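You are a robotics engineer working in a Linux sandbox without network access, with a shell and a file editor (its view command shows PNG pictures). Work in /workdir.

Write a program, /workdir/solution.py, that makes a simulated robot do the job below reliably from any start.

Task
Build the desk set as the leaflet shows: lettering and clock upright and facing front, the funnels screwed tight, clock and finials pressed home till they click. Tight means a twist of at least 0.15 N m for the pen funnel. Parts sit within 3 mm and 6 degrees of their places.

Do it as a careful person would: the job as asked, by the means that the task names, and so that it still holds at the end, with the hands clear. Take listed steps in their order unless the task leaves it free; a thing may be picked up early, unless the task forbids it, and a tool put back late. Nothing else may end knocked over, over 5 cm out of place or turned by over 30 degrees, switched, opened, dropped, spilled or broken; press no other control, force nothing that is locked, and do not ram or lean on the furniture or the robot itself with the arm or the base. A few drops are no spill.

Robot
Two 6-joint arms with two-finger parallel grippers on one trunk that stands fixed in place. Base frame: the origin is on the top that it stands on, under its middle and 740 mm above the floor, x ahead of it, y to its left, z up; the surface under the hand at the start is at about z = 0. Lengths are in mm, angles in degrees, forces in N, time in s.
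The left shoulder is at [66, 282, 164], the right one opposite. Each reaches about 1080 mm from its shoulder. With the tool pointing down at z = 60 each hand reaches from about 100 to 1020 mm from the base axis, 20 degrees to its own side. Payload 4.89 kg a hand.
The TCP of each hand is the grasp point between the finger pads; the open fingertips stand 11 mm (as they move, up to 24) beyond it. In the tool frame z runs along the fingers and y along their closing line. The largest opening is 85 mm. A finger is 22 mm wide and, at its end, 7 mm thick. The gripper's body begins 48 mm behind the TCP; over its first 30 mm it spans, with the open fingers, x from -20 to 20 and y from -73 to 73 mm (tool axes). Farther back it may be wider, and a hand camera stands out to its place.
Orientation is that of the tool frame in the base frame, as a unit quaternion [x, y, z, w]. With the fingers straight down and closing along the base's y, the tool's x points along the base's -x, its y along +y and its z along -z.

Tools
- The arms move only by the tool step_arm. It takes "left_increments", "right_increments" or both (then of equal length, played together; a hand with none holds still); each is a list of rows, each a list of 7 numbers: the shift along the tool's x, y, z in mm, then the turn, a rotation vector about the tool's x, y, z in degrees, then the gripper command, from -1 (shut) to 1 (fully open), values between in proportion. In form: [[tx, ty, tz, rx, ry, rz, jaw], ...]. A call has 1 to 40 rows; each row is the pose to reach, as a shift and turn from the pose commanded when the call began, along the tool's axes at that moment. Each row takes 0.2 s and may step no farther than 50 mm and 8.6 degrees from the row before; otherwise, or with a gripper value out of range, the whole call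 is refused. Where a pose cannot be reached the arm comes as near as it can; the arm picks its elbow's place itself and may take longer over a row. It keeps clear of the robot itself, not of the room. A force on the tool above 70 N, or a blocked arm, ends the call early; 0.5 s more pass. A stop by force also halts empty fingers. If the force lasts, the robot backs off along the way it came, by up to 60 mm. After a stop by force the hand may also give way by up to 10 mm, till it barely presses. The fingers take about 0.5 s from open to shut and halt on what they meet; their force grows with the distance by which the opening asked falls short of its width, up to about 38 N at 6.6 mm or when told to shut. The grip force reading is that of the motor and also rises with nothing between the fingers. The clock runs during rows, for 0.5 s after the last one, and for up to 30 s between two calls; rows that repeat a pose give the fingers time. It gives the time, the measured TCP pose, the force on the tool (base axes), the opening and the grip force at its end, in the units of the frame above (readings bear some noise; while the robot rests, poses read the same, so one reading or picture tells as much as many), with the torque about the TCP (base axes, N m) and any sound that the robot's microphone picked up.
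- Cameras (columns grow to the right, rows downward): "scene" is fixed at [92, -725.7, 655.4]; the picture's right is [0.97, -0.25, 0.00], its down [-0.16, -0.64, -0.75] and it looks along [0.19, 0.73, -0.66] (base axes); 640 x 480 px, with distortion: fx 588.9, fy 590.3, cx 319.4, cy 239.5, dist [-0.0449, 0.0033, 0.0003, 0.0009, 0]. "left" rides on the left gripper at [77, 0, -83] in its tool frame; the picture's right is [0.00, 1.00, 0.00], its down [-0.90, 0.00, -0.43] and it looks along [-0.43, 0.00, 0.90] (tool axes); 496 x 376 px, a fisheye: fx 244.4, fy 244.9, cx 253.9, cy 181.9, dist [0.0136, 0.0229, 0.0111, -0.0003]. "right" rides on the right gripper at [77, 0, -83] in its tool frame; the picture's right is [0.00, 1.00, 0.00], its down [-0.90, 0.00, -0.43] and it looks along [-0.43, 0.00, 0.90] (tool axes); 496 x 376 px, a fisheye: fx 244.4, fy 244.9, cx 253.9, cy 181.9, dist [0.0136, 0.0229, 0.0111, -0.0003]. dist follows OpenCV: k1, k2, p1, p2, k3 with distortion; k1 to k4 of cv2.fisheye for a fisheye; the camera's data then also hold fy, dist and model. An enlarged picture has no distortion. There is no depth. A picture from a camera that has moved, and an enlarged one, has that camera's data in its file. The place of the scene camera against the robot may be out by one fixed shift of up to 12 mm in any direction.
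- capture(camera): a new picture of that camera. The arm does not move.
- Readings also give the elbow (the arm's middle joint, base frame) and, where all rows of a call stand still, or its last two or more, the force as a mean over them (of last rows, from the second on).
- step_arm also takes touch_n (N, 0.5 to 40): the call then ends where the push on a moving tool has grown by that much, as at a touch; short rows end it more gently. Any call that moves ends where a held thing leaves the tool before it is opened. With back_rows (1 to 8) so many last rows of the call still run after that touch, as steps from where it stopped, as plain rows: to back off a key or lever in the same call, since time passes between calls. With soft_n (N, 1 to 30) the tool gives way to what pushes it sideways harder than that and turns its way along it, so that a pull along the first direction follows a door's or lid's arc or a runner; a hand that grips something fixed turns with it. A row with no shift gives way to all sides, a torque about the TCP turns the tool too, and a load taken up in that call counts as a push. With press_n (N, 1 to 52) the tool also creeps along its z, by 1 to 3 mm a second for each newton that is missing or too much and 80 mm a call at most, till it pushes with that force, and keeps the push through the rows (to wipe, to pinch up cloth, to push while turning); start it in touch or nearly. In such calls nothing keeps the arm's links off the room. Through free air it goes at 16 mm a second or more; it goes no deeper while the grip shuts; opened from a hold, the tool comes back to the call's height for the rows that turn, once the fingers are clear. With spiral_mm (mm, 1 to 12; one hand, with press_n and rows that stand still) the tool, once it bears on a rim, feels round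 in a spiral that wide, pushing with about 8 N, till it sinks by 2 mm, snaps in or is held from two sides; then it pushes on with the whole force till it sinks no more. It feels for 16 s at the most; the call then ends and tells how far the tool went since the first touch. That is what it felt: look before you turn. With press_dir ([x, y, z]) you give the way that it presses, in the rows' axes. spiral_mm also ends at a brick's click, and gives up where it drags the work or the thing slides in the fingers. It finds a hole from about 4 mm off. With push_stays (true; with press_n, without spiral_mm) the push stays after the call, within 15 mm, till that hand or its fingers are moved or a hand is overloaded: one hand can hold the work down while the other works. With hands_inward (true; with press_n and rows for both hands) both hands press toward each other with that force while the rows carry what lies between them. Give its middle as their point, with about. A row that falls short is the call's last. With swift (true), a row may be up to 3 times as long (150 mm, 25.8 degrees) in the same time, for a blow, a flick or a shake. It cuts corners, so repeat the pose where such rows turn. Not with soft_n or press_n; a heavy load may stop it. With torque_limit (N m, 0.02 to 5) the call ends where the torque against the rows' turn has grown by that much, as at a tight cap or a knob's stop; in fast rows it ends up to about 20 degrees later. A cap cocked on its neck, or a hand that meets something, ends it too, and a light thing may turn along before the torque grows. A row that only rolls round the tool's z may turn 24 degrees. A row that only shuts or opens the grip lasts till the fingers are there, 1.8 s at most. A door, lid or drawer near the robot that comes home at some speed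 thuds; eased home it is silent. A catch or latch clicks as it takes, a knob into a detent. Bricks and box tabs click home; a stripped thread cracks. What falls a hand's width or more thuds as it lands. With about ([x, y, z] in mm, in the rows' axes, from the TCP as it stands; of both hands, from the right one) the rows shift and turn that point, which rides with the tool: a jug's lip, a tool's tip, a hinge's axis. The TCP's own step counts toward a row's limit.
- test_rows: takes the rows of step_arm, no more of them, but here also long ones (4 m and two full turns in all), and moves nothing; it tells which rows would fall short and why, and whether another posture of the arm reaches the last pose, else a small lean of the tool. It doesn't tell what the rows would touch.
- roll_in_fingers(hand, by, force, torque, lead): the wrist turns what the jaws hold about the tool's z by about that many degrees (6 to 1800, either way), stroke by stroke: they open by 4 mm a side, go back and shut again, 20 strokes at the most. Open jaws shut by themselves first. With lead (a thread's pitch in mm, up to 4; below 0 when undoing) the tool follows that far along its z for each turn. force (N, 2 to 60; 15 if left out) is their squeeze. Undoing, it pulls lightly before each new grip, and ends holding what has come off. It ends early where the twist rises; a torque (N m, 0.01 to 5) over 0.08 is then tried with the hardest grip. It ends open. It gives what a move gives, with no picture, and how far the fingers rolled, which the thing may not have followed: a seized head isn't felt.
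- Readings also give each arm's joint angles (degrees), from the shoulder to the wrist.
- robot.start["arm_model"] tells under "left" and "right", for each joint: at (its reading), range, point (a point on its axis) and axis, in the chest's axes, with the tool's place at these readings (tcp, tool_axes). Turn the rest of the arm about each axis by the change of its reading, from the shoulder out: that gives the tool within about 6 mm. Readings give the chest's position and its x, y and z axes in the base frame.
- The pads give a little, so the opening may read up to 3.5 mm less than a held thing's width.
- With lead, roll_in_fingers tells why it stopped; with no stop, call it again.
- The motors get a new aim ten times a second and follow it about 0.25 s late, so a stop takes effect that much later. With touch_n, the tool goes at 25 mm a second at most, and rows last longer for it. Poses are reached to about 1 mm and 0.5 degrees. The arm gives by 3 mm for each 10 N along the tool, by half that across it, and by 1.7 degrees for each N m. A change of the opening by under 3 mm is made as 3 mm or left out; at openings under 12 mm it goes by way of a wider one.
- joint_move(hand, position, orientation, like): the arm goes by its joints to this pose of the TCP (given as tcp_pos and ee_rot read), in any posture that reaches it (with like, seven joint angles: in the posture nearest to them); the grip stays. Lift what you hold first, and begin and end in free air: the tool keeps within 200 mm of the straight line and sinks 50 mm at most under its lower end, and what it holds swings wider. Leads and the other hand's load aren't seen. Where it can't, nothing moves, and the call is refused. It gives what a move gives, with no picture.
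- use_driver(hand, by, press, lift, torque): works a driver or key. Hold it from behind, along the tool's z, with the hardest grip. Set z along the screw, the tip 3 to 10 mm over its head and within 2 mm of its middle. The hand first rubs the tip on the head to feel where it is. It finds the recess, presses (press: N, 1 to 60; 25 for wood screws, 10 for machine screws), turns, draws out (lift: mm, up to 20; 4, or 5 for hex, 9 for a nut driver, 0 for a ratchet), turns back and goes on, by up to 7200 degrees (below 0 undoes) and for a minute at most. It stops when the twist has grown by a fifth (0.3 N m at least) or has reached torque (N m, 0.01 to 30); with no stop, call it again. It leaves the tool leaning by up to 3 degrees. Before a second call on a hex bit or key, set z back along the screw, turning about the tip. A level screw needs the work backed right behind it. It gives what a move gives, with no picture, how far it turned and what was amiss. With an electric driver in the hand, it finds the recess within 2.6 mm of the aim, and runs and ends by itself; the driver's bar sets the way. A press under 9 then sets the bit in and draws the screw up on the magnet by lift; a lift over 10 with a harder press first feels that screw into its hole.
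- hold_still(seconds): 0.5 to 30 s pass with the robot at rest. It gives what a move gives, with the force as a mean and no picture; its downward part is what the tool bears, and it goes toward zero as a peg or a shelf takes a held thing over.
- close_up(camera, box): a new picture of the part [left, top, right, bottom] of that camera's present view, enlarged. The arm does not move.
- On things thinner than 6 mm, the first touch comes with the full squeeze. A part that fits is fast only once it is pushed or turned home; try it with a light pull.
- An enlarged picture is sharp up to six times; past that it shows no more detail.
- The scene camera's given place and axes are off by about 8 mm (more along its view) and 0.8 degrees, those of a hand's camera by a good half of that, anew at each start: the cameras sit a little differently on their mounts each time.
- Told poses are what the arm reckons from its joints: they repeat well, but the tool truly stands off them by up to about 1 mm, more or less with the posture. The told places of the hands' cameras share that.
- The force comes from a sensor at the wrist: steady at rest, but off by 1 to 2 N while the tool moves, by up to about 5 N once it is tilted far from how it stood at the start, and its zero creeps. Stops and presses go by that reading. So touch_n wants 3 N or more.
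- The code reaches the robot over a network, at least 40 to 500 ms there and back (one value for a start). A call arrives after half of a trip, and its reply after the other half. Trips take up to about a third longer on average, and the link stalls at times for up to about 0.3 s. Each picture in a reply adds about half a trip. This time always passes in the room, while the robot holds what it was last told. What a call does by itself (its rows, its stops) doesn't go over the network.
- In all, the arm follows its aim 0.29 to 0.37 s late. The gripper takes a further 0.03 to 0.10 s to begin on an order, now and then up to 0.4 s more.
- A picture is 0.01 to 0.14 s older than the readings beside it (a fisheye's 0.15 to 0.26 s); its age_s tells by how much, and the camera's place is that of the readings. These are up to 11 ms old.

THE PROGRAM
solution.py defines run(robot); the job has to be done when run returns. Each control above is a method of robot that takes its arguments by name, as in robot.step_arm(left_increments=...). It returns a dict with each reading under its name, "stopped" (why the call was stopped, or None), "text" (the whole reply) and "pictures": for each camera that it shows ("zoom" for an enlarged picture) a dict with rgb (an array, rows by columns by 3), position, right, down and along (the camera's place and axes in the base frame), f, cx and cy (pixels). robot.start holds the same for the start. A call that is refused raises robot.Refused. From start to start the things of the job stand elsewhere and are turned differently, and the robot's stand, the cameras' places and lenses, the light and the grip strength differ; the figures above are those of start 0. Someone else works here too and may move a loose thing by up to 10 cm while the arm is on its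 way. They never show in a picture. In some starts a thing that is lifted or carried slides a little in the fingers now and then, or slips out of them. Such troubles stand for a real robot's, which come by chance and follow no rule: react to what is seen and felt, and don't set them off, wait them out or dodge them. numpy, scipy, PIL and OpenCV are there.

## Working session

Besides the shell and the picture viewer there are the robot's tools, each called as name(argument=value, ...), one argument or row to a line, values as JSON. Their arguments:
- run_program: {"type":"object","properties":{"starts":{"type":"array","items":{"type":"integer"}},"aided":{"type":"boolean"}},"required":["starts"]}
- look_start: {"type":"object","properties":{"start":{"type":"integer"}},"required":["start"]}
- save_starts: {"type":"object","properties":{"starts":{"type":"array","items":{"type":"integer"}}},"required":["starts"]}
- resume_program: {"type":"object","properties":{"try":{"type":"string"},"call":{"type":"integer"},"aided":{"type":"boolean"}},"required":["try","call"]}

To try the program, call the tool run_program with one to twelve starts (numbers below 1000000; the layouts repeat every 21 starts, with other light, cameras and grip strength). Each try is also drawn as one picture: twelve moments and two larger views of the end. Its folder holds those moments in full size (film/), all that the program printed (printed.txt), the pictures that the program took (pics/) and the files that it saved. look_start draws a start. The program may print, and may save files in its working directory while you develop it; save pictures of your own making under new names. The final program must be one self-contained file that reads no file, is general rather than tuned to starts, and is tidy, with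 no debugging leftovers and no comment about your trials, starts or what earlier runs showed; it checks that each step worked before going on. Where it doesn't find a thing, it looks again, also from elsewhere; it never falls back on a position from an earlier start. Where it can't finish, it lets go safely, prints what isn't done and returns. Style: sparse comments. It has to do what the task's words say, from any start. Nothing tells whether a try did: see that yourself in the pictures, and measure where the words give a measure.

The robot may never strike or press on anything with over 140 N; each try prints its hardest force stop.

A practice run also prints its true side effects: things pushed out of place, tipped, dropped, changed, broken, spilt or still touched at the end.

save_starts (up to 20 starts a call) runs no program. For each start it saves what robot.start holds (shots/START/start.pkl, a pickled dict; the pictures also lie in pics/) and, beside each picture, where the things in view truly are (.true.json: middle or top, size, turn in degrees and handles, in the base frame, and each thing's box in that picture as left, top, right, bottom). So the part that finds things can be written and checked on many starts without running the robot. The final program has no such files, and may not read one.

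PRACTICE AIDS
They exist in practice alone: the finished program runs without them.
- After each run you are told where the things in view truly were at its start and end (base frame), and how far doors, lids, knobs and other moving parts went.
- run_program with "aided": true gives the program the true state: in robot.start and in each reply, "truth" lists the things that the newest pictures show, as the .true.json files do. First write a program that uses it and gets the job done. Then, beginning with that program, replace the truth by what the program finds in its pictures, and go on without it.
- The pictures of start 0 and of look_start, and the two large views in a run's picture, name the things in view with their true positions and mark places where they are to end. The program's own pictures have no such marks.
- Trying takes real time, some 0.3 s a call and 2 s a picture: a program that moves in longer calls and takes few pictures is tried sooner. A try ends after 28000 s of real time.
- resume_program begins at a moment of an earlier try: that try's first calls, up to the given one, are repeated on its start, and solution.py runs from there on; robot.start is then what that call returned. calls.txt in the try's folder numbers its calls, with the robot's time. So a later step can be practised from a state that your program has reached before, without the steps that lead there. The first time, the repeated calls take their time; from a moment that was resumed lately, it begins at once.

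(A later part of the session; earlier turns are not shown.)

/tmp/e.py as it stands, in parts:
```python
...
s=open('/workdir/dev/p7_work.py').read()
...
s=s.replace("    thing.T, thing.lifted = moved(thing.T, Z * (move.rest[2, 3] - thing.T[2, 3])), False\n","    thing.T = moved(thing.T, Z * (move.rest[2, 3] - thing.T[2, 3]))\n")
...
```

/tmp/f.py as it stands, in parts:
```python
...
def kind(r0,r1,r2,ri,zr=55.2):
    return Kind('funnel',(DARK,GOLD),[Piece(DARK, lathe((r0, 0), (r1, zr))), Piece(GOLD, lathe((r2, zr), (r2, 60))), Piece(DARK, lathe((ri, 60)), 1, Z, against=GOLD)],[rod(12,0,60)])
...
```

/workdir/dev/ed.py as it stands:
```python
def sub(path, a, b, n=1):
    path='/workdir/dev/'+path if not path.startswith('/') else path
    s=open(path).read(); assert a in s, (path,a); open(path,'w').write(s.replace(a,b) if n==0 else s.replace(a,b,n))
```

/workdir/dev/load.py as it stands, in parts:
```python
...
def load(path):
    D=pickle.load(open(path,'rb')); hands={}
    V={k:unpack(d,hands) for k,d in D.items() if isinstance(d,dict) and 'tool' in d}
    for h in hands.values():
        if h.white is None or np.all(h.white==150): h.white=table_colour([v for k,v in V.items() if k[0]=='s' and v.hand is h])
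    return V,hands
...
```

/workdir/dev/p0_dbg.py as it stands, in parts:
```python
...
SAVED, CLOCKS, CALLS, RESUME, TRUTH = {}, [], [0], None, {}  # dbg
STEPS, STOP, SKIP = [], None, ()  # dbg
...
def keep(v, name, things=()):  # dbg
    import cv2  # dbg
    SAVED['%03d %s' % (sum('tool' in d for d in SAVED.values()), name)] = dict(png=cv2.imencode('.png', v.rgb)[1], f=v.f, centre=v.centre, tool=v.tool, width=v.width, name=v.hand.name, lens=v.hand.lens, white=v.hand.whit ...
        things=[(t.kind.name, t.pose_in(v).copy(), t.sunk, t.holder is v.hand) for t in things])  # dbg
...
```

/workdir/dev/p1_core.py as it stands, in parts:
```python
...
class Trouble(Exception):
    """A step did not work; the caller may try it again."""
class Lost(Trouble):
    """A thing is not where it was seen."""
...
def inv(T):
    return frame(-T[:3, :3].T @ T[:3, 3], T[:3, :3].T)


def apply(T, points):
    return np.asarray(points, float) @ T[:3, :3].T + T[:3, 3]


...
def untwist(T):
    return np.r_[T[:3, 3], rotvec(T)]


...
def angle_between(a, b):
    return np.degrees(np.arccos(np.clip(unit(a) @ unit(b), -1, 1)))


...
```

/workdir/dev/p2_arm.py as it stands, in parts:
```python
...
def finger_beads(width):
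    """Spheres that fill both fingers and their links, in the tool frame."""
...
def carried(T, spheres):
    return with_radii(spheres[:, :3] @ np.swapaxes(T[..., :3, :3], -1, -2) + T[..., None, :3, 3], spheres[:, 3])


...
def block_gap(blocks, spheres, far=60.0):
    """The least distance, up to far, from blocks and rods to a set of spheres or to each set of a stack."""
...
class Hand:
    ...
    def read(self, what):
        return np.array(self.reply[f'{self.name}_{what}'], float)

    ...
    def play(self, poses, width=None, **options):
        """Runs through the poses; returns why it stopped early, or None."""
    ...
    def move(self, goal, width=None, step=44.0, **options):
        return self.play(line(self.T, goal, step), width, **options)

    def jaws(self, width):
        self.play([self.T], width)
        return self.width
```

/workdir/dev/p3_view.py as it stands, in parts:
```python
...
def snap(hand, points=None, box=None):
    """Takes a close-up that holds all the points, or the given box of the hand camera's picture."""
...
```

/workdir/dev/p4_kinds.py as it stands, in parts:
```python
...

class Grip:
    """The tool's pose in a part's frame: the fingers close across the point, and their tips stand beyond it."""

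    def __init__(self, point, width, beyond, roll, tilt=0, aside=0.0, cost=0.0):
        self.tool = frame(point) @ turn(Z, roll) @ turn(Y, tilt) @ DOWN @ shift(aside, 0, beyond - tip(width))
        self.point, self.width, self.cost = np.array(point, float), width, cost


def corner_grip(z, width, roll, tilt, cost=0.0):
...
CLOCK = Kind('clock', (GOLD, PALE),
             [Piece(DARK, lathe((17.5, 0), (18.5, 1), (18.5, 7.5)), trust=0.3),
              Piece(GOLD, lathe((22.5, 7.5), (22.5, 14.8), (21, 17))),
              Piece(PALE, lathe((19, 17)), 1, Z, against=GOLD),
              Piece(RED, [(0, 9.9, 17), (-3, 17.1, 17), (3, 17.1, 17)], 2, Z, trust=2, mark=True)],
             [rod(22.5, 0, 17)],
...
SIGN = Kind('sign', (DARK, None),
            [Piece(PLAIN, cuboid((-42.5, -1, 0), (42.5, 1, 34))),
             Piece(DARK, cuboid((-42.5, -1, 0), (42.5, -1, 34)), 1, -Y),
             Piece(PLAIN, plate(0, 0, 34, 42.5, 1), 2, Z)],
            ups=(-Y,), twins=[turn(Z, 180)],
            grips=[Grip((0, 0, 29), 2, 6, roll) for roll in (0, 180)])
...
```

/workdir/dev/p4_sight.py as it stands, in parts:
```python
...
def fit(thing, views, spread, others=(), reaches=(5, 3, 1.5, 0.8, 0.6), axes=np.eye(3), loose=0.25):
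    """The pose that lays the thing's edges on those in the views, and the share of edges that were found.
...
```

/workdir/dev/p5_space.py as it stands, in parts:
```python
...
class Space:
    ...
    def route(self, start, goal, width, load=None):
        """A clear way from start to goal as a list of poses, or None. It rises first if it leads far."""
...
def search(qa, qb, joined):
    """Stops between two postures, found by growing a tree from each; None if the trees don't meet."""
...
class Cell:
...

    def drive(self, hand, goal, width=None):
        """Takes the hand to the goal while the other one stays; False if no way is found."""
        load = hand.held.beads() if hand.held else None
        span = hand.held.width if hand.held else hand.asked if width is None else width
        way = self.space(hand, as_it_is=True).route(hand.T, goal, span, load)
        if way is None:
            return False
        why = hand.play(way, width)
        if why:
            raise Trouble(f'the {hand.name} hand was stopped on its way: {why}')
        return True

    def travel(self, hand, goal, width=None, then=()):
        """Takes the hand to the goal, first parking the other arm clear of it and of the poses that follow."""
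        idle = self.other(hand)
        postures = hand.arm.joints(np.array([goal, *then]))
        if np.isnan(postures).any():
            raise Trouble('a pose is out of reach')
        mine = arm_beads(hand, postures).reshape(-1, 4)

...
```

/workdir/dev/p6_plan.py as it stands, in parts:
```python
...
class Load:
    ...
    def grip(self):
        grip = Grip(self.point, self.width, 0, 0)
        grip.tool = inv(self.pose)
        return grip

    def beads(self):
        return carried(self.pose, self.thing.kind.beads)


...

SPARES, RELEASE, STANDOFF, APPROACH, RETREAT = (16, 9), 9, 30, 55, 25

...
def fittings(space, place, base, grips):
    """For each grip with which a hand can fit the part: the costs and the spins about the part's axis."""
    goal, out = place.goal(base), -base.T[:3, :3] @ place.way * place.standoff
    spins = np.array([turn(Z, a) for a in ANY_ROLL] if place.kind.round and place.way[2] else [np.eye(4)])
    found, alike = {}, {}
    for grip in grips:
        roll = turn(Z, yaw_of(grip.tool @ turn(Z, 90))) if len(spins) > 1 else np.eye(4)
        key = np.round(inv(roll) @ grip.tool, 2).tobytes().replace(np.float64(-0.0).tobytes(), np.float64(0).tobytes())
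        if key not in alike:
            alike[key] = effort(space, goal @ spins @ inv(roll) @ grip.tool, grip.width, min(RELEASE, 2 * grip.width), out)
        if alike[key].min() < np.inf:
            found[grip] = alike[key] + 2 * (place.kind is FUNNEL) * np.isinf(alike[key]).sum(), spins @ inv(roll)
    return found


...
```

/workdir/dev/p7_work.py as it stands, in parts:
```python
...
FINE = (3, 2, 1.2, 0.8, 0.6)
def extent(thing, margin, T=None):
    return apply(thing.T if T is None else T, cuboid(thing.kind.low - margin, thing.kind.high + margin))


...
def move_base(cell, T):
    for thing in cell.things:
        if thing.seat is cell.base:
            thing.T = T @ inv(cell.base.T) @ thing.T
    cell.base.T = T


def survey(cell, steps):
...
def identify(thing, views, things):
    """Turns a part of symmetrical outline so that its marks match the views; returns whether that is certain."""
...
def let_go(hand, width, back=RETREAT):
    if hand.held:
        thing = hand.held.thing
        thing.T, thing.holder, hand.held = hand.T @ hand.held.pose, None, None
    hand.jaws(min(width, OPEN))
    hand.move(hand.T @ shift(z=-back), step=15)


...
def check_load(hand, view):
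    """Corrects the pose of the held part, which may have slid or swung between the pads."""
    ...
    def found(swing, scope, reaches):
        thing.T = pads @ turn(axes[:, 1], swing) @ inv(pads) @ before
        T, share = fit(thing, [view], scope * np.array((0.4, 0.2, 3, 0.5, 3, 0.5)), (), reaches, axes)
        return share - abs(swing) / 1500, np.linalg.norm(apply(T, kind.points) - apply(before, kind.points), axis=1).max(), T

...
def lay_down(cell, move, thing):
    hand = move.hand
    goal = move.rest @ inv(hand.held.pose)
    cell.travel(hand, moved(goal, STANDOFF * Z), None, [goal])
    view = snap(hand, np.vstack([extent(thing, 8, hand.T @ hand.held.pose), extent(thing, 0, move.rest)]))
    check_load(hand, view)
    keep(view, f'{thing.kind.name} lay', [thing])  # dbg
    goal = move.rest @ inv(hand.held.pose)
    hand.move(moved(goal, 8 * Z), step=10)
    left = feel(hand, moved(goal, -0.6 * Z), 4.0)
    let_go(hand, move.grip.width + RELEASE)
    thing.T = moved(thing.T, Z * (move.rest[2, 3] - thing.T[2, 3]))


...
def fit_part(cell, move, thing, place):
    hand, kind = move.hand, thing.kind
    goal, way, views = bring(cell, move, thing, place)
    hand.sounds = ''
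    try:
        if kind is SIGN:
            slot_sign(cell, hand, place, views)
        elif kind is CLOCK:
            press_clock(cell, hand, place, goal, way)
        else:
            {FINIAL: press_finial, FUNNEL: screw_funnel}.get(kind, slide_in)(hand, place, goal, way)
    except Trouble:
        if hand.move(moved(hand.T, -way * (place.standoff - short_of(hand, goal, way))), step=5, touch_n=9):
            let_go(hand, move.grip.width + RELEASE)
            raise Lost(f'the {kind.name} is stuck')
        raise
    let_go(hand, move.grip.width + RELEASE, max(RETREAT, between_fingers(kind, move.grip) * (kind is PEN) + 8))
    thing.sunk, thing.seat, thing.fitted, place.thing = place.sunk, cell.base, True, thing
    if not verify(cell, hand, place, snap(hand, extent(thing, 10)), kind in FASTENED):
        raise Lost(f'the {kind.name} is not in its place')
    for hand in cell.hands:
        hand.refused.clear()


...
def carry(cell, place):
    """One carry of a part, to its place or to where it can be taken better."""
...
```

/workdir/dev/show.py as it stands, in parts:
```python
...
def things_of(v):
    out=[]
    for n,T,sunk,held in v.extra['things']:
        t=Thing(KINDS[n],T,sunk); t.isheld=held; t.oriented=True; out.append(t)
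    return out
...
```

View /tmp/o.png

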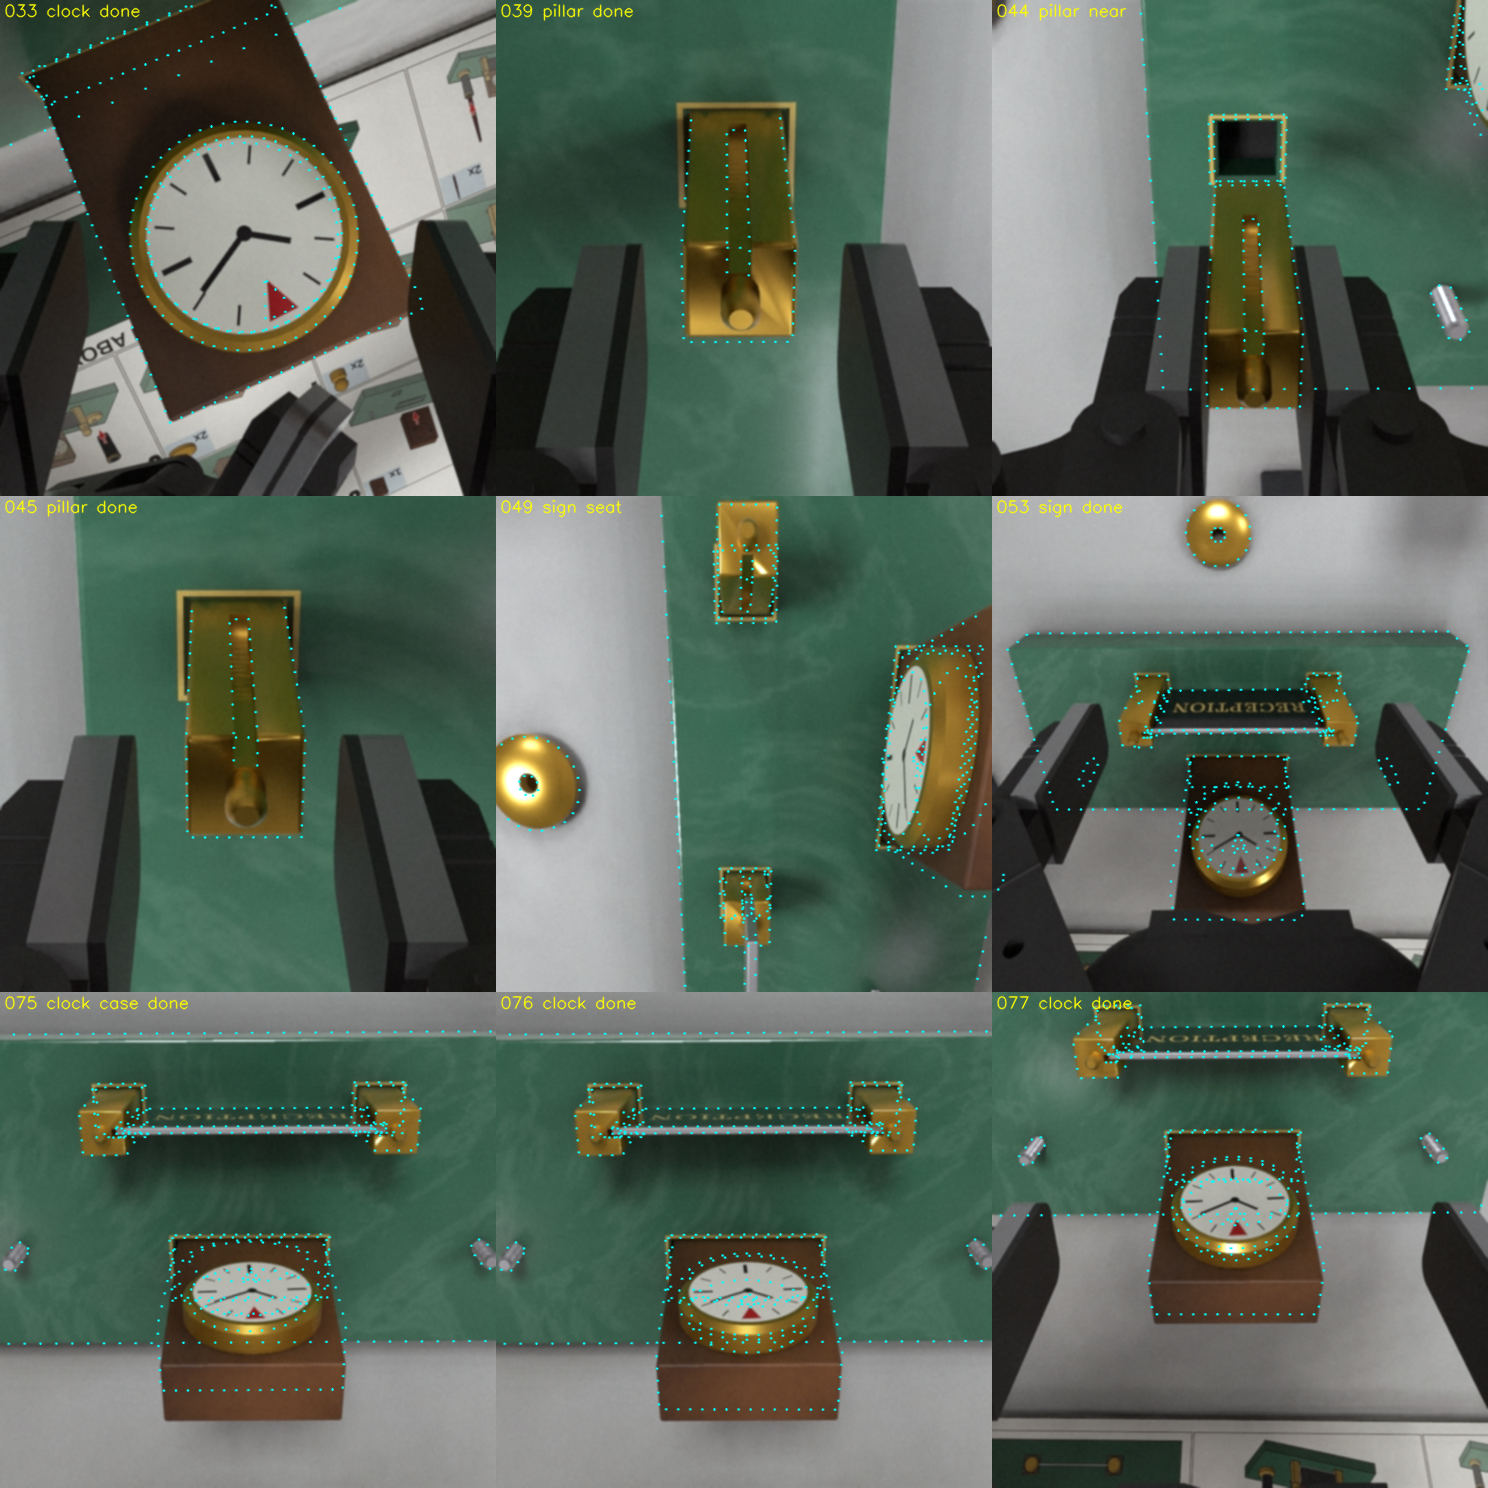

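```bash
cd /workdir && grep -E "Trying|ckpt|corner|dip|down|load|swung|balk" runs/031_start12/printed.txt | sed -n 8,200p | cut -c1-120 | head -120
```

```text
Trying again: the clock is not where it was.
 225 ckpt 138 clock
 284 ckpt 154 held clock
 286   load [-0.42 -0.23 -0.5  -0.06  0.86 -0.27] share 0.92 44.4
 293 ckpt 160 clock
 317 ckpt 172 held clock
 323   load [ 0.27 -0.24 -0.14  0.21 -0.52 -0.16] share 0.83 44.8
 358 ckpt 196 pillar
 386 ckpt 209 held pillar
 391   load [-0.02  0.18 -1.1   0.3   1.68  0.48] share 0.71 14.0
 401 ckpt 220 pillar
 418 ckpt 231 held pillar
 423   load [ 0.04  0.12 -0.17 -0.02 -0.33  0.22] share 0.76 14.0
 432 ckpt 242 sign
 455 ckpt 254 held sign
 463   load [ 0.18 -0.07 -0.48 -0.66 -0.04  0.47] share 0.88 2.0
 465   load [ 0.22 -0.08 -2.42  0.02 -1.68  0.1 ] share 0.92 2.0
 465   corner 1 0 [40.3  -0.64  3.78]
 468   load [ 0.34 -0.07 -0.71  0.09  0.28 -0.01] share 0.89 2.0
 468   corner 1 0 [42.16  0.41  3.21]
 469   load [ 0.22  0.02 -0.26 -0.17  0.38 -0.03] share 0.90 2.0
 469   corner 1 0 [41.08 -0.64  2.52]
 473   dip None [41.01 -0.23 -4.28] [-0.3 -0.4  0.4] [ 0.08 -0.04  0.01]
 476   corner -1 0 [-41.19   0.73   2.43]
 478   corner -1 0 [-42.22  -0.33   1.62]
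 480   corner -1 0 [-41.82  -0.55   4.22]
 484   dip stopped in row 15  [-41.12  -0.06  -1.43] [-0.1  0.   0.1] [ 0.   -0.02  0.01]
 485   swung [-0.   -0.1  -0.04]
 485   corner -1 0.55 [-40.41   0.16   0.78]
 487   corner -1 0.55 [-42.1    0.5    2.09]
 490   dip stopped in row 12  [-42.71   0.25  -1.76] [-0.2  0.1  0.5] [0.01 0.02 0.  ]
 492   swung [-0.    0.11  0.02]
 492   corner -1 -0.55 [-40.99   0.54   1.58]
 494   corner -1 -0.55 [-41.87  -1.25   1.77]
 496   corner -1 -0.55 [-41.88  -0.64   1.85]
 499   dip None [-41.98  -1.12  -2.13] [-0.6  0.5  3.3] [-0.1   0.03  0.  ]
 500   down [  1.09  -0.33 -32.22  -0.06  -0.92  -0.29] [ 0.1  0.  -0.4]
Trying again: the sign does not go down.
 504 ckpt 290 sign
 504 ckpt 290 held sign
 507   load [ 0.25  0.03  2.61  0.17 -4.4  -0.01] share 0.82 2.0
Trying again: the sign slid in the fingers.
 509 ckpt 295 sign
 509 ckpt 295 held sign
 512   load [ 0.2   0.01 -0.16 -0.18  0.1   0.01] share 0.75 2.0
 514   load [ 0.06 -0.   -0.14  0.07  0.05  0.02] share 0.87 2.0
 514   corner 1 0 [41.14 -0.15  1.96]
 517   dip None [40.65 -0.01 -3.64] [-0.2  0.2  0.1] [-0.01 -0.01  0.01]
 520   corner -1 0 [-41.53  -0.33   1.69]
 522   corner -1 0 [-40.82   0.8    2.52]
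 524   corner -1 0 [-42.39  -0.41   1.9 ]
 528   dip stopped in row 13  [-42.61  -0.48  -2.59] [-0.1  0.2  0.4] [ 0.    0.   -0.02]
 529   swung [-0.03 -0.04  0.04]
 529   corner -1 0.55 [-41.58   0.47   1.66]
 532   dip None [-42.04   0.88  -3.19] [-0.4 -0.2  1. ] [ 0.02 -0.02  0.  ]
 534   down [  4.66  -1.07 -31.6   -0.15  -1.08   0.41] [-0.1 -0.4  0.2]
Trying again: the sign does not go down.
 537 ckpt 317 sign
 537 ckpt 317 held sign
 540   load [ 0.25  0.02 -0.2   0.01  0.1  -0.05] share 0.85 2.0
 542   load [ 0.12 -0.04 -0.21 -0.16  0.21 -0.02] share 0.89 2.0
 542   corner 1 0 [41.13 -0.36  2.72]
 544   load [ 0.25 -0.02 -0.49  0.22  0.35  0.  ] share 0.89 2.0
 544   corner 1 0 [41.14  0.47  3.12]
 546   load [-0.03 -0.03 -0.05  0.07 -0.2   0.08] share 0.81 2.0
 546   corner 1 0 [40.91 -0.79  1.58]
 549   dip None [40.72 -0.67 -3.72] [-0.4  0.1  0.4] [ 0.   -0.06  0.01]
 552   corner -1 0 [-41.38   0.58   0.67]
 554   corner -1 0 [-41.86  -0.86   2.96]
 556   corner -1 0 [-41.27   1.2    1.63]
 559   dip None [-41.62   1.43  -3.17] [-0.1 -0.6  0.3] [ 0.09 -0.04 -0.03]
 560   down [  4.37  -1.35 -31.38  -0.05  -1.19   0.01] [-0.1 -0.5 -0.3]
Trying again: the sign does not go down.
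 564 ckpt 340 sign
 564 ckpt 340 held sign
 567   load [ 0.27  0.01 -0.11 -0.27  0.45 -0.06] share 0.81 2.0
 569   load [ 0.25  0.01 -0.47  0.02  0.41 -0.02] share 0.90 2.0
 569   corner 1 0 [41.05  0.49  3.5 ]
 571   load [ 0.18 -0.01 -0.37 -0.08  0.27 -0.1 ] share 0.85 2.0
 571   corner 1 0 [41.02  0.29  2.69]
 573   load [ 0.23 -0.02 -0.43 -0.01  0.39  0.06] share 0.86 2.0
 573   corner 1 0 [42.12 -0.64  2.22]
 576   dip None [42.57  0.02 -3.78] [-0.1 -0.7  0.4] [ 0.12  0.   -0.01]
 579   corner -1 0 [-42.38   0.45   2.5 ]
 581   corner -1 0 [-41.31  -0.32   2.3 ]
 583   corner -1 0 [-42.08  -0.26   2.24]
 586   dip stopped in row 8 ( [-41.18   0.45   0.74] [-0.3 -0.2 -0.1] [ 0.02 -0.04 -0.01]
 587   swung [-0.01 -0.38  0.01]
 587   corner -1 0.55 [-41.03   0.08   1.13]
 589   corner -1 0.55 [-41.57   0.74   1.9 ]
 591   dip stopped in row 7 ( [-41.27   1.04   0.79] [ 0.1 -0.1  0.4] [-0.02 -0.02  0.  ]
 593   swung [ 0.01 -0.2  -0.04]
 593   corner -1 -0.55 [-42.31  -0.88   1.47]
 595   corner -1 -0.55 [-41.76  -0.5    2.29]
 597   dip stopped in row 8 ( [-42.16  -0.54   0.85] [-0.1  0.   0.9] [ 0.    0.02 -0.01]
 599   swung [-0.01  0.2   0.01]
 599   corner -1 0 [-40.53  -0.21   0.67]
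 601   corner -1 0 [-41.15   0.11   2.16]
 603   dip stopped in row 6 ( [-41.1    0.65   0.42] [-0.2 -0.3  0.4] [0.02 0.   0.  ]
 604   swung [ 0.01 -0.13  0.02]
 604   corner -1 1.1 [-42.25   0.68   2.09]
 606   corner -1 1.1 [-40.97   1.29   1.8 ]
 608   dip stopped in row 6 ( [-40.86   1.4    0.78] [ 0.2 -0.3  0.1] [ 0.06  0.02 -0.02]
 610   swung [ 0.01 -0.08 -0.03]
 610   corner -1 -1.1 [-41.51  -1.61   2.07]
 612   corner -1 -1.1 [-41.57  -0.62   1.49]
 614   corner -1 -1.1 [-42.66  -1.37   2.04]
 617   dip None [-42.83  -1.66  -3.18] [-0.1  0.  -0.3] [ 0.02 -0.01 -0.01]
 618   down [  2.22   0.27 -31.88  -0.09  -0.98  -0.7 ] [-0.4 -0.2  0.7]
Trying again: the sign does not go down.
 622 ckpt 390 sign
 622 ckpt 390 held sign
 625   load [ 0.2  -0.07 -0.06  0.14  0.19  0.01] share 0.88 2.0
 627   load [ 0.1  -0.03 -0.26  0.14  0.14  0.05] share 0.89 2.0
 627   corner 1 0 [41.09  0.07  2.69]
 631   dip None [41.07 -0.13 -4.11] [-0.2  0.  -0.1] [ 0.02 -0.02  0.02]
 634   corner -1 0 [-42.29  -0.52   3.17]
 636   corner -1 0 [-41.43   0.14   1.86]
 638   dip stopped in row 7 ( [-41.45   0.18   0.86] [-0.1 -0.2  0.5] [ 0.05 -0.02  0.  ]
 639   swung [-0.03 -0.   -0.01]
```

```bash
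cd /workdir && ./py dev/show.py 031_start12 | tr -d "'" | tr ',' '\n' | grep sign | head -36 | tr '\n' ' '; grep -E "host|base" runs/031_start12/printed.txt | sed -n 20,44p | cut -c1-80
```

```text
 071 sign  072 sign  073 sign pre  074 sign seat  075 sign near  076 sign corner  077 sign corner  078 sign corner  079 sign corner  080 sign corner  081 sign corner  082 sign corner  083 sign corner  084 sign corner  085 sign corner  086 sign corner  087 sign seat  088 sign seat  089 sign near  090 sign corner  091 sign corner  092 sign corner  093 sign corner  094 sign corner  095 sign seat  096 sign near  097 sign corner  098 sign corner  099 sign corner  100 sign corner  101 sign corner  102 sign corner  103 sign seat  104 sign near  105 sign corner  106 sign corner  465   base [ 0.1  -0.29 -0.1   0.   -0.    0.  ] share 0.89
 465   host [-0.05  0.06  0.01  0.02  0.38  0.42] share 0.39
 465   host [ 0.04  0.02 -0.07 -0.08 -0.3   0.52] share 0.81
 468   base [-0.09  0.09  0.02  0.    0.    0.01] share 0.94
 468   host [-0.05  0.01  0.01 -0.    0.38  0.4 ] share 0.38
 468   host [ 0.04  0.1  -0.1  -0.02 -0.37  0.5 ] share 0.80
 469   base [ 0.11  0.3  -0.06  0.   -0.   -0.02] share 0.84
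 469   host [-0.06 -0.01  0.01 -0.04  0.39  0.42] share 0.40
 469   host [ 0.03  0.08 -0.08 -0.05 -0.34  0.46] share 0.81
 476   base [-0.04 -0.35  0.08  0.    0.01  0.02] share 0.72
 476   host [-0.06  0.    0.01 -0.02  0.39  0.42] share 0.39
 476   host [-0.04  0.06 -0.27 -0.02 -0.85  0.48] share 0.78
 478   base [0.15 0.04 0.18 0.   0.01 0.02] share 0.76
 478   host [-0.06 -0.    0.01 -0.03  0.39  0.43] share 0.38
 478   host [-0.02  0.12 -0.13 -0.34 -0.44  0.65] share 0.78
 480   base [-0.21  0.08  0.06  0.    0.01 -0.04] share 0.95
 480   host [-0.06 -0.    0.01 -0.03  0.38  0.42] share 0.38
 480   host [-0.03  0.2  -0.16 -0.36 -0.52  0.71] share 0.78
 485   base [0.16 0.06 0.01 0.   0.01 0.01] share 0.74
 485   host [-0.06 -0.01  0.01 -0.03  0.38  0.34] share 0.38
 485   host [-0.05  0.11 -0.22 -0.35 -0.66  0.81] share 0.78
 487   base [ 0.07  0.06  0.09  0.    0.01 -0.  ] share 0.84
 487   host [-0.06  0.    0.01 -0.    0.39  0.34] share 0.38
 487   host [ 0.02  0.25 -0.12 -0.43 -0.45  0.81] share 0.81
 492   base [-0.03 -0.3  -0.11  0.    0.01  0.  ] share 0.93
```

```bash
cd /workdir && ./py dev/show.py 031_start12 74,75,78,81,86,94
```

```text
(no output)
```

View /tmp/o.png

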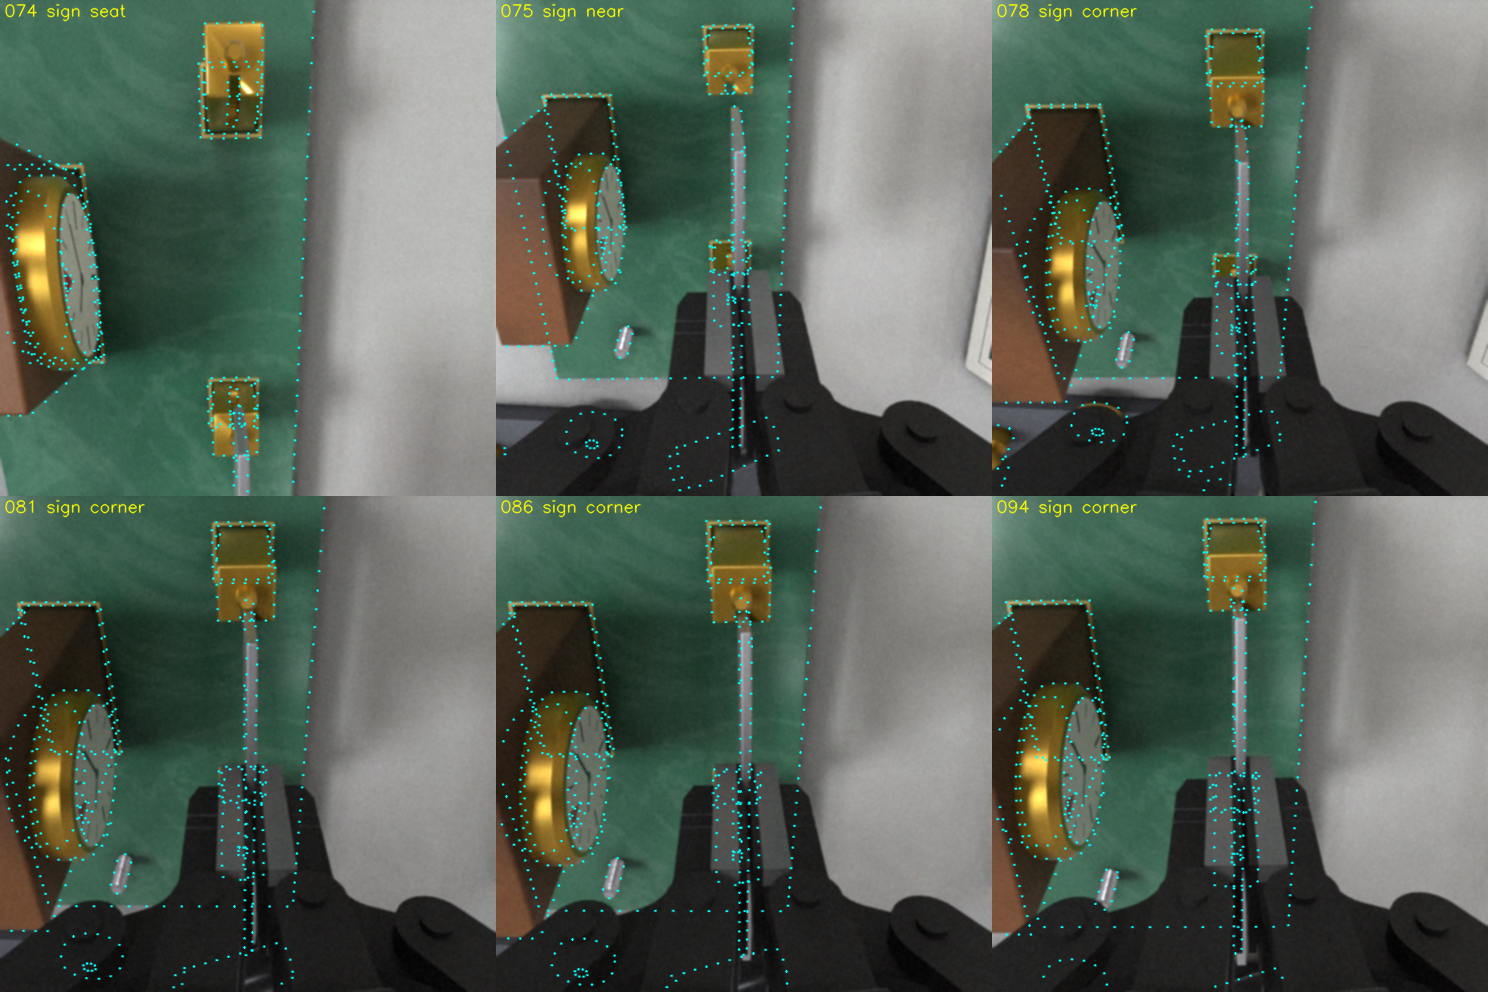

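```bash
cd /workdir
grep -h -A0 "verify clock \[" runs/02[789]_*/printed.txt | awk '$NF>0.0' | grep -E "share (0\.[89]|1)" | cut -c1-90 | head -14; cat dev/ed.py; cat /tmp/e2.py | head -12; cat dev/resume.sh
```

```text
 246   verify clock [ 0.28  0.41  0.44 -0.03  0.58  0.77] share 0.92
 362   verify clock [-0.19  0.06  0.65 -0.36  0.17 -0.11] share 0.89
 262   verify clock [ 0.12  0.31  0.19 -0.53 -0.15  0.38] share 0.95 cover 0.21
 398   verify clock [-0.34  0.06  0.59  0.16 -0.62 -1.19] share 0.96 cover 0.21
 364   verify clock [0.38 0.27 0.91 0.17 0.02 0.01] share 0.95 cover 0.36
 319   verify clock [ 0.09  0.06  0.22 -0.35  0.38  0.04] share 0.80 cover 0.4
 299   verify clock [ 0.11  0.11  0.62 -0.27  0.14 -0.  ] share 0.91 cover 0.72
 294   verify clock [-0.2   0.08  1.26  0.02 -0.63  0.12] share 0.94 cover 0.58
 286   verify clock [-0.41  0.33  0.48 -0.13 -0.05  0.27] share 0.93 cover 0.64
 290   verify clock [ 0.03  0.22  0.73 -0.08  0.38  0.22] share 0.98 cover 0.77
def sub(path, a, b, n=1):
    path='/workdir/dev/'+path if not path.startswith('/') else path
    s=open(path).read(); assert a in s, (path,a); open(path,'w').write(s.replace(a,b) if n==0 else s.replace(a,b,n))
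from ed import sub
import re
sub('p6_plan.py', "APPROACH, thing.sunk < 0)", "APPROACH, not thing.seat)")
sub('p7_work.py', "if thing.sunk < 0 and cell.space(hand, [thing])", "if not thing.seat and cell.space(hand, [thing])")
P='/workdir/dev/p7_work.py'
def replace_def(name, text):
    s=open(P).read()
    m=re.search(r'^def %s\(.*?(?=^def |^# ---|\Z)' % name, s, re.S|re.M); assert m, name
    open(P,'w').write(s[:m.start()]+text.strip('\n')+'\n\n\n'+s[m.end():])

replace_def('check_load', '''
def check_load(hand, view):
#!/bin/bash
# resume.sh RUN CALL [experiment file]: builds solution.py with that checkpoint's state
cd /workdir; dev/build.sh $3 $4
python3 - "$1" "$2" <<'PY'
import sys,pickle,glob,base64,zlib
D=pickle.load(open(glob.glob(f'/workdir/runs/{sys.argv[1]}*')[0]+'/x.pkl','rb'))
k=[k for k in D if k.startswith(f'ckpt {sys.argv[2]} ')][-1]
open('/workdir/solution.py','a').write(f"\nimport zlib  # dbg\nRESUME = pickle.loads(zlib.decompress(base64.b64decode({base64.b64encode(zlib.compress(pickle.dumps(D[k])))!r})))  # dbg\n")
print(k)
PY
```

```bash
cd /workdir && cat >> dev/ed.py <<'E'
import re
def replace_def(path, name, text, indent=''):
    path='/workdir/dev/'+path; s=open(path).read()
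    m=re.search(r'^%sdef %s\(.*?(?=^%sdef |^%s@|^def |^class |^# ---|\Z)' % (indent,name,indent,indent), s, re.S|re.M); assert m, name
    tail=m[0][len(m[0].rstrip('\n')):]
    open(path,'w').write(s[:m.start()]+text.strip('\n')+tail+s[m.end():])
E
cat > /tmp/e3.py <<'E'
from ed import *
replace_def('p5_space.py','drive','''
    def drive(self, hand, goal, width=None):
        """Takes the hand to the goal while the other one stays; False if no way is found.

        The fingers go to their width before it sets out or, where there is no room for that, when it has arrived.
        """
        space, width = self.space(hand, as_it_is=True), hand.asked if width is None else width
        sweep = carried(hand.T, np.vstack([finger_beads(w) for w in np.linspace(hand.asked, width, 5)]))
        first = width if block_gap(space.blocks, sweep) > 6 else hand.asked
        way = space.route(hand.T, goal, *((hand.held.width, hand.held.beads()) if hand.held else (first,)))
        if way is None:
            return False
        why = hand.play([hand.T] * (first != hand.asked) + way, first)
        if why:
            raise Trouble(f'the {hand.name} hand was stopped on its way: {why}')
        if first != width:
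            hand.jaws(width)
        return True
''','    ')
sub('p7_work.py','''        return share - abs(swing) / 1500,''','''        thing.T = T
        if kind is CLOCK and identify(thing, [view], ()):
            T, share = fit(thing, [view], (0.2, 0.2, 0.2, 0.2, 0.2, 8), (), FINE, T[:3, :3])
        return share - abs(swing) / 1500,''')
sub('p7_work.py','''    let_go(hand, move.grip.width + RELEASE, max(RETREAT''','''    let_go(hand, move.grip.release, max(RETREAT''')
sub('p7_work.py','''            let_go(hand, move.grip.width + RELEASE)
            raise Lost(f'the {kind.name} is stuck')''','''            let_go(hand, move.grip.release)
            raise Lost(f'the {kind.name} is stuck')''')
sub('p7_work.py','''    let_go(hand, move.grip.width + RELEASE)
    thing.T = moved''','''    let_go(hand, move.grip.release)
    thing.T = moved''')
sub('p4_kinds.py','''        self.point, self.width, self.cost = np.array(point, float), width, cost
''','''        self.point, self.width, self.cost = np.array(point, float), width, cost
        self.release = width + min(RELEASE, 2 * width)
''')
sub('p4_kinds.py','''class Grip:
''','''RELEASE = 9


class Grip:
''')
sub('p6_plan.py','SPARES, RELEASE, STANDOFF, APPROACH, RETREAT = (16, 9), 9, 30, 55, 25','SPARES, STANDOFF, APPROACH, RETREAT = (16, 9), 30, 55, 25')
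sub('p6_plan.py','grip.width, min(RELEASE, 2 * grip.width), out)','grip.width, grip.release - grip.width, out)')
E
./py /tmp/e3.py && dev/build.sh && cat > /tmp/t1.py <<'E'
from show import *
import types
for run,key in (('031_start9','036 clock near'),('031_start7','032 clock near'),('031_start4',None),('031_start12',None),('029_start5',None),('029_start10',None),('029_start11',None),('028_start2',None)):
    V,H=load(f'/workdir/runs/{run}/x.pkl')
    key=key or [k for k in V if 'clock near' in k][0]
    v=V[key]; t=[t for t in things_of(v) if t.kind is CLOCK][0]
    h=v.hand; h.held=Load(t,inv(v.tool)@t.T,45,np.array([0,0,8.8])); t.holder=h; T0=t.T.copy()
    try: check_load(h,v)
    except Trouble as e: print(e)
    print(run, untwist(inv(T0)@t.T))
E
./py /tmp/t1.py 2>&1 | tail -20
```

```text
Traceback (most recent call last):
  File "/tmp/t1.py", line 8, in <module>
    try: check_load(h,v)
         ~~~~~~~~~~^^^^^
  File "/workdir/solution.py", line 1843, in check_load
    log('  load', np.r_[axes.T @ (apply(T, load.point) - pads[:3, 3]), rotvec(inv(view.tool) @ T @ inv(load.pose))], 'share %.2f' % share, hand.width)  # dbg
                                                                                                                                           ^^^^^^^^^^
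AttributeError: 'types.SimpleNamespace' object has no attribute 'width'
```

```bash
cd /workdir && sed -i 's/h=v.hand; /h=v.hand; h.width=45; /' /tmp/t1.py && ./py /tmp/t1.py 2>&1 | tail -20
```

```text
   load [ 0.17  0.11 -0.19 -6.25 -0.06  4.45] share 0.90 45
031_start9 [-0.21  0.06  0.25  0.11  0.64 -7.65]
   load [ 0.07 -0.03 -0.1   1.66  0.02 -1.86] share 0.90 45
031_start7 [ 0.06 -0.03  0.12 -0.09 -0.2   2.49]
   load [ 0.44  0.03 -0.33 -0.05  1.18  0.02] share 0.89 45
031_start4 [ 0.24 -0.29  0.52 -0.86 -0.81 -0.05]
   load [ 0.06 -0.04 -0.06  0.2  -0.01 -0.07] share 0.84 45
031_start12 [ 0.06 -0.    0.08  0.01 -0.1   0.19]
   load [ 0.02 -0.04 -0.03  0.02 -0.04 -0.04] share 0.87 45
029_start5 [ 0.04 -0.01  0.04  0.04 -0.    0.04]
   load [-0.04  0.05  0.05 -0.1   0.04 -0.13] share 0.75 45
029_start10 [-0.08  0.   -0.06  0.03  0.17 -0.03]
   load [-0.08  0.05  0.08  0.07  0.04 -0.05] share 0.88 45
029_start11 [-0.04  0.02 -0.11 -0.04 -0.    0.08]
   load [ 0.09 -0.02 -0.07  0.09  0.2  -0.04] share 0.90 45
028_start2 [ 0.03 -0.06  0.11 -0.2  -0.05  0.09]
```

```bash
cd /workdir && python3 - <<'E'
import json,glob
d=json.load(open(glob.glob('shots/12/pics/*scene.true.json')[0]))
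for t in (d if isinstance(d,list) else d.get('things',d)):
    if any(w in str(t.get('name')) for w in ('sign','pillar')): print(t)
E
cat > dev/x_sign.py <<'E'
_log=log
def log(*a):
    if a[0].strip() in ('base','host'): return
    if a[0].strip() in ('dip','down'):
        h=[h for h in CELL_.hands if h.held][0]
        keep(snap(h, np.vstack([extent(p.thing,10) for p in STEPS[2:4]]+[extent(h.held.thing,3,h.T@h.held.pose)])),'after '+a[0].strip(),CELL_.things)
    _log(*a)
    if a[0].strip() in ('corner','dip','down','load'):
        h=[h for h in CELL_.hands if h.held][0]
        B=inv(CELL_.base.T); T=h.T@h.held.pose
        if a[0].strip()=='load': return
        out='      est-true'
        for t in TRUTH.get('last',()):
            if 'sign' in t['name']: out+=' sign %s tilt %.1f/%.1f'%(B[:3,:3]@(apply(T,SIGN.middle)-t['centre']), angle_between(T[:3,2],Z), t['tilt'])
        for t in TRUTH.get('last',()):
            if 'pillar' in t['name']: out+=' pil %s %.1f'%(apply(B,t['centre'])[:2], t['tilt'])
        _log(out)
def experiment(cell, steps, more):
    global CELL_
    CELL_=cell
    for k in range(2):
        try:
            carry(cell, steps[4]); return
        except Trouble as t: print('trouble', t)
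E
dev/resume.sh 031_start12 254 x_sign.py; cat dev/build.sh
```

```text
{'name': 'slotted pillar', 'centre': [108.0, 231.0, 51.0], 'size': [14.0, 14.0, 58.0], 'yaw': -107.0, 'tilt': 0, 'foot_top_z': [22.0, 80.0], 'box': [135, 158, 149, 181]}
{'name': 'slotted pillar', 'centre': [92.0, 177.0, 51.0], 'size': [14.0, 14.0, 58.0], 'yaw': 163.0, 'tilt': 0, 'foot_top_z': [22.0, 80.0], 'box': [131, 176, 144, 199]}
{'name': 'engraved sign', 'centre': [172.0, 182.0, 41.0], 'size': [85.0, 2.0, 34.0], 'yaw': -107.0, 'tilt': 0, 'foot_top_z': [24.0, 58.0], 'box': [179, 162, 185, 200]}
ckpt 254 held sign
#!/bin/bash
# -f: final build without the debugging lines
cd /workdir/dev
if [ "$1" = "-f" ]; then cat p[1-9]_*.py | grep -v '# dbg$' > ../solution.py; else cat p[0-9]_*.py "$@" > ../solution.py; fi
python3 -c "import ast;ast.parse(open('/workdir/solution.py').read())"
```

resume_program(
  try="031_start12",
  call=254,
  aided=true,
)

```text
start 12: the program ran to its end; ended at 563 s after 94 calls; force stops 0; side effects: desk plate is still touched; picture: runs/032_start12/film.png
truly, at the start (base frame, mm): marble base middle [290.0, -62.0, 20.0], turned 95.0 degrees; brass rosette middle [132.0, -289.0, 5.0], turned 156.0 degrees; desk pen middle [251.0, 184.0, 81.0], turned -107.0 degrees; slotted pillar middle [108.0, 231.0, 51.0], turned -107.0 degrees; brass rosette middle [257.0, -237.0, 17.0], turned 10.0 degrees; desk pen middle [237.0, 132.0, 81.0], turned -107.0 degrees; slotted pillar middle [92.0, 177.0, 51.0], turned 163.0 degrees; engraved sign middle [172.0, 182.0, 41.0], turned -107.0 degrees; clock case middle [87.0, -158.0, 11.0], turned -85.0 degrees; pen funnel middle [335.0, -236.0, 23.0], turned -51.0 degrees; ball finial middle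 [194.0, -257.0, 25.0], turned -90.0 degrees; pen funnel middle [334.0, -313.0, 42.0], turned -90.0 degrees; ball finial middle [185.0, -296.0, 19.0], turned -23.0 degrees; clock insert middle [370.0, -395.0, 9.0], turned 66.0 degrees; desk set leaflet middle [531.0, 44.0, 133.0], turned -82.0 degrees; desk set rack middle [172.0, 182.0, 18.0], turned -107.0 degrees
truly, at the end (base frame, mm): marble base middle [290.0, -62.0, 20.0], turned 95.0 degrees; brass rosette middle [132.0, -289.0, 5.0], turned 156.0 degrees; desk pen middle [251.0, 184.0, 81.0], turned -107.0 degrees; slotted pillar middle [320.0, -13.0, 39.0], turned -85.0 degrees; brass rosette middle [257.0, -237.0, 17.0], turned 10.0 degrees; desk pen middle [237.0, 132.0, 81.0], turned -107.0 degrees; slotted pillar middle [328.0, -105.0, 39.0], turned 95.0 degrees; engraved sign middle [327.0, -63.0, 103.0], turned 97.0 degrees; clock case middle [264.0, -64.0, 56.0], turned 94.0 degrees; pen funnel middle [335.0, -236.0, 23.0], turned -51.0 degrees; ball finial middle [194.0, -257.0, 25.0], turned -90.0 degrees; pen funnel middle [334.0, -313.0, 42.0], turned -90.0 degrees; ball finial middle [185.0, -296.0, 19.0], turned -23.0 degrees; clock insert middle [276.0, -63.0, 72.0], turned 94.0 degrees; desk set leaflet middle [531.0, 44.0, 133.0], turned -82.0 degrees; trim board middle [264.0, -285.0, 11.0], turned -90.0 degrees
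32   corner -1 0 [-42.02   0.51   1.72]
 532       est-true sign [ 7.67 -0.21  6.69] tilt 5.3/21.0 pil [ 45.79 -32.68] 0.0 pil [-46.56 -32.94] 0.0
 534   dip stopped in row 5 ( [-41.72   0.68   1.51] [-0.3  0.6  1.8] [-0.08 -0.03  0.  ]
 534       est-true sign [ 7.74 -0.14  6.24] tilt 4.3/20.0 pil [ 45.79 -32.68] 0.0 pil [-46.56 -32.94] 0.0
 536   swung [ 0.01  0.15 -0.03]
 536   corner -1 1.1 [-40.89   0.67   1.55]
 536       est-true sign [ 7.6  -0.27  7.12] tilt 4.6/21.0 pil [ 45.82 -32.74] 0.0 pil [-46.52 -33.03] 0.0
 538   corner -1 1.1 [-41.78   1.51   1.33]
 538       est-true sign [ 7.69 -0.25  6.61] tilt 4.9/21.0 pil [ 45.91 -32.39] 0.0 pil [-46.44 -32.63] 0.0
 540   corner -1 1.1 [-41.87   1.27   2.38]
 540       est-true sign [ 7.76 -0.25  6.81] tilt 4.8/21.0 pil [ 45.73 -32.65] 0.0 pil [-46.62 -32.92] 0.0
 542   dip stopped in row 6 ( [-41.98   0.75   1.52] [-0.8  0.3  0.6] [-0.04 -0.09  0.  ]
 542       est-true sign [ 7.49 -0.24  6.44] tilt 4.1/20.0 pil [ 45.73 -32.65] 0.0 pil [-46.62 -32.92] 0.0
 544   swung [-0.01 -0.03  0.03]
 544   corner -1 -1.1 [-41.88  -0.91   1.78]
 544       est-true sign [ 7.76 -0.53  6.43] tilt 4.6/21.0 pil [ 45.76 -32.46] 0.0 pil [-46.58 -32.69] 0.0
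 548   dip stopped in row 12  [-41.55  -0.69  -2.54] [ 0.1 -0.1  0.9] [ 0.05 -0.02  0.02]
 548       est-true sign [ 7.27 -0.15  6.49] tilt 1.5/17.0 pil [ 45.76 -32.46] 0.0 pil [-46.5 -31.7] 1.0
 550   swung [-0.    0.04  0.03]
 550   corner -1 1.6 [-41.61   1.57   1.8 ]
 550       est-true sign [ 7.12 -0.09  6.22] tilt 4.8/21.0 pil [ 45.75 -32.55] 0.0 pil [-46.59 -32.82] 0.0
 551   dip stopped in row 3 ( [-41.6    1.68   0.95] [-0.2  0.1  1. ] [ 0.01 -0.05  0.02]
 551       est-true sign [7.02 0.07 6.74] tilt 4.3/20.0 pil [ 45.75 -32.55] 0.0 pil [-46.59 -32.82] 0.0
 553   swung [-0.06 -0.06 -0.03]
 553   corner -1 -1.6 [-41.62  -2.1    2.24]
 553       est-true sign [ 7.35 -0.15  6.62] tilt 5.0/21.0 pil [ 45.71 -32.59] 0.0 pil [-46.64 -32.86] 0.0
 555   corner -1 -1.6 [-42.27  -0.71   2.17]
 555       est-true sign [7.83 0.22 6.31] tilt 5.1/21.0 pil [ 45.54 -32.59] 0.0 pil [-46.8  -32.85] 0.0
 557   corner -1 -1.6 [-41.46  -2.33   2.27]
 557       est-true sign [ 7.38 -0.04  6.52] tilt 4.9/21.0 pil [ 45.82 -32.52] 0.0 pil [-46.52 -32.75] 0.0
 561   dip stopped in row 13  [-41.27  -1.96  -2.84] [0.  0.1 0.8] [0.02 0.01 0.  ]
 561       est-true sign [7.65 0.24 7.1 ] tilt 1.3/17.0 pil [ 45.82 -32.52] 0.0 pil [-46.52 -32.75] 0.0
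trouble the sign does not find its slots
```

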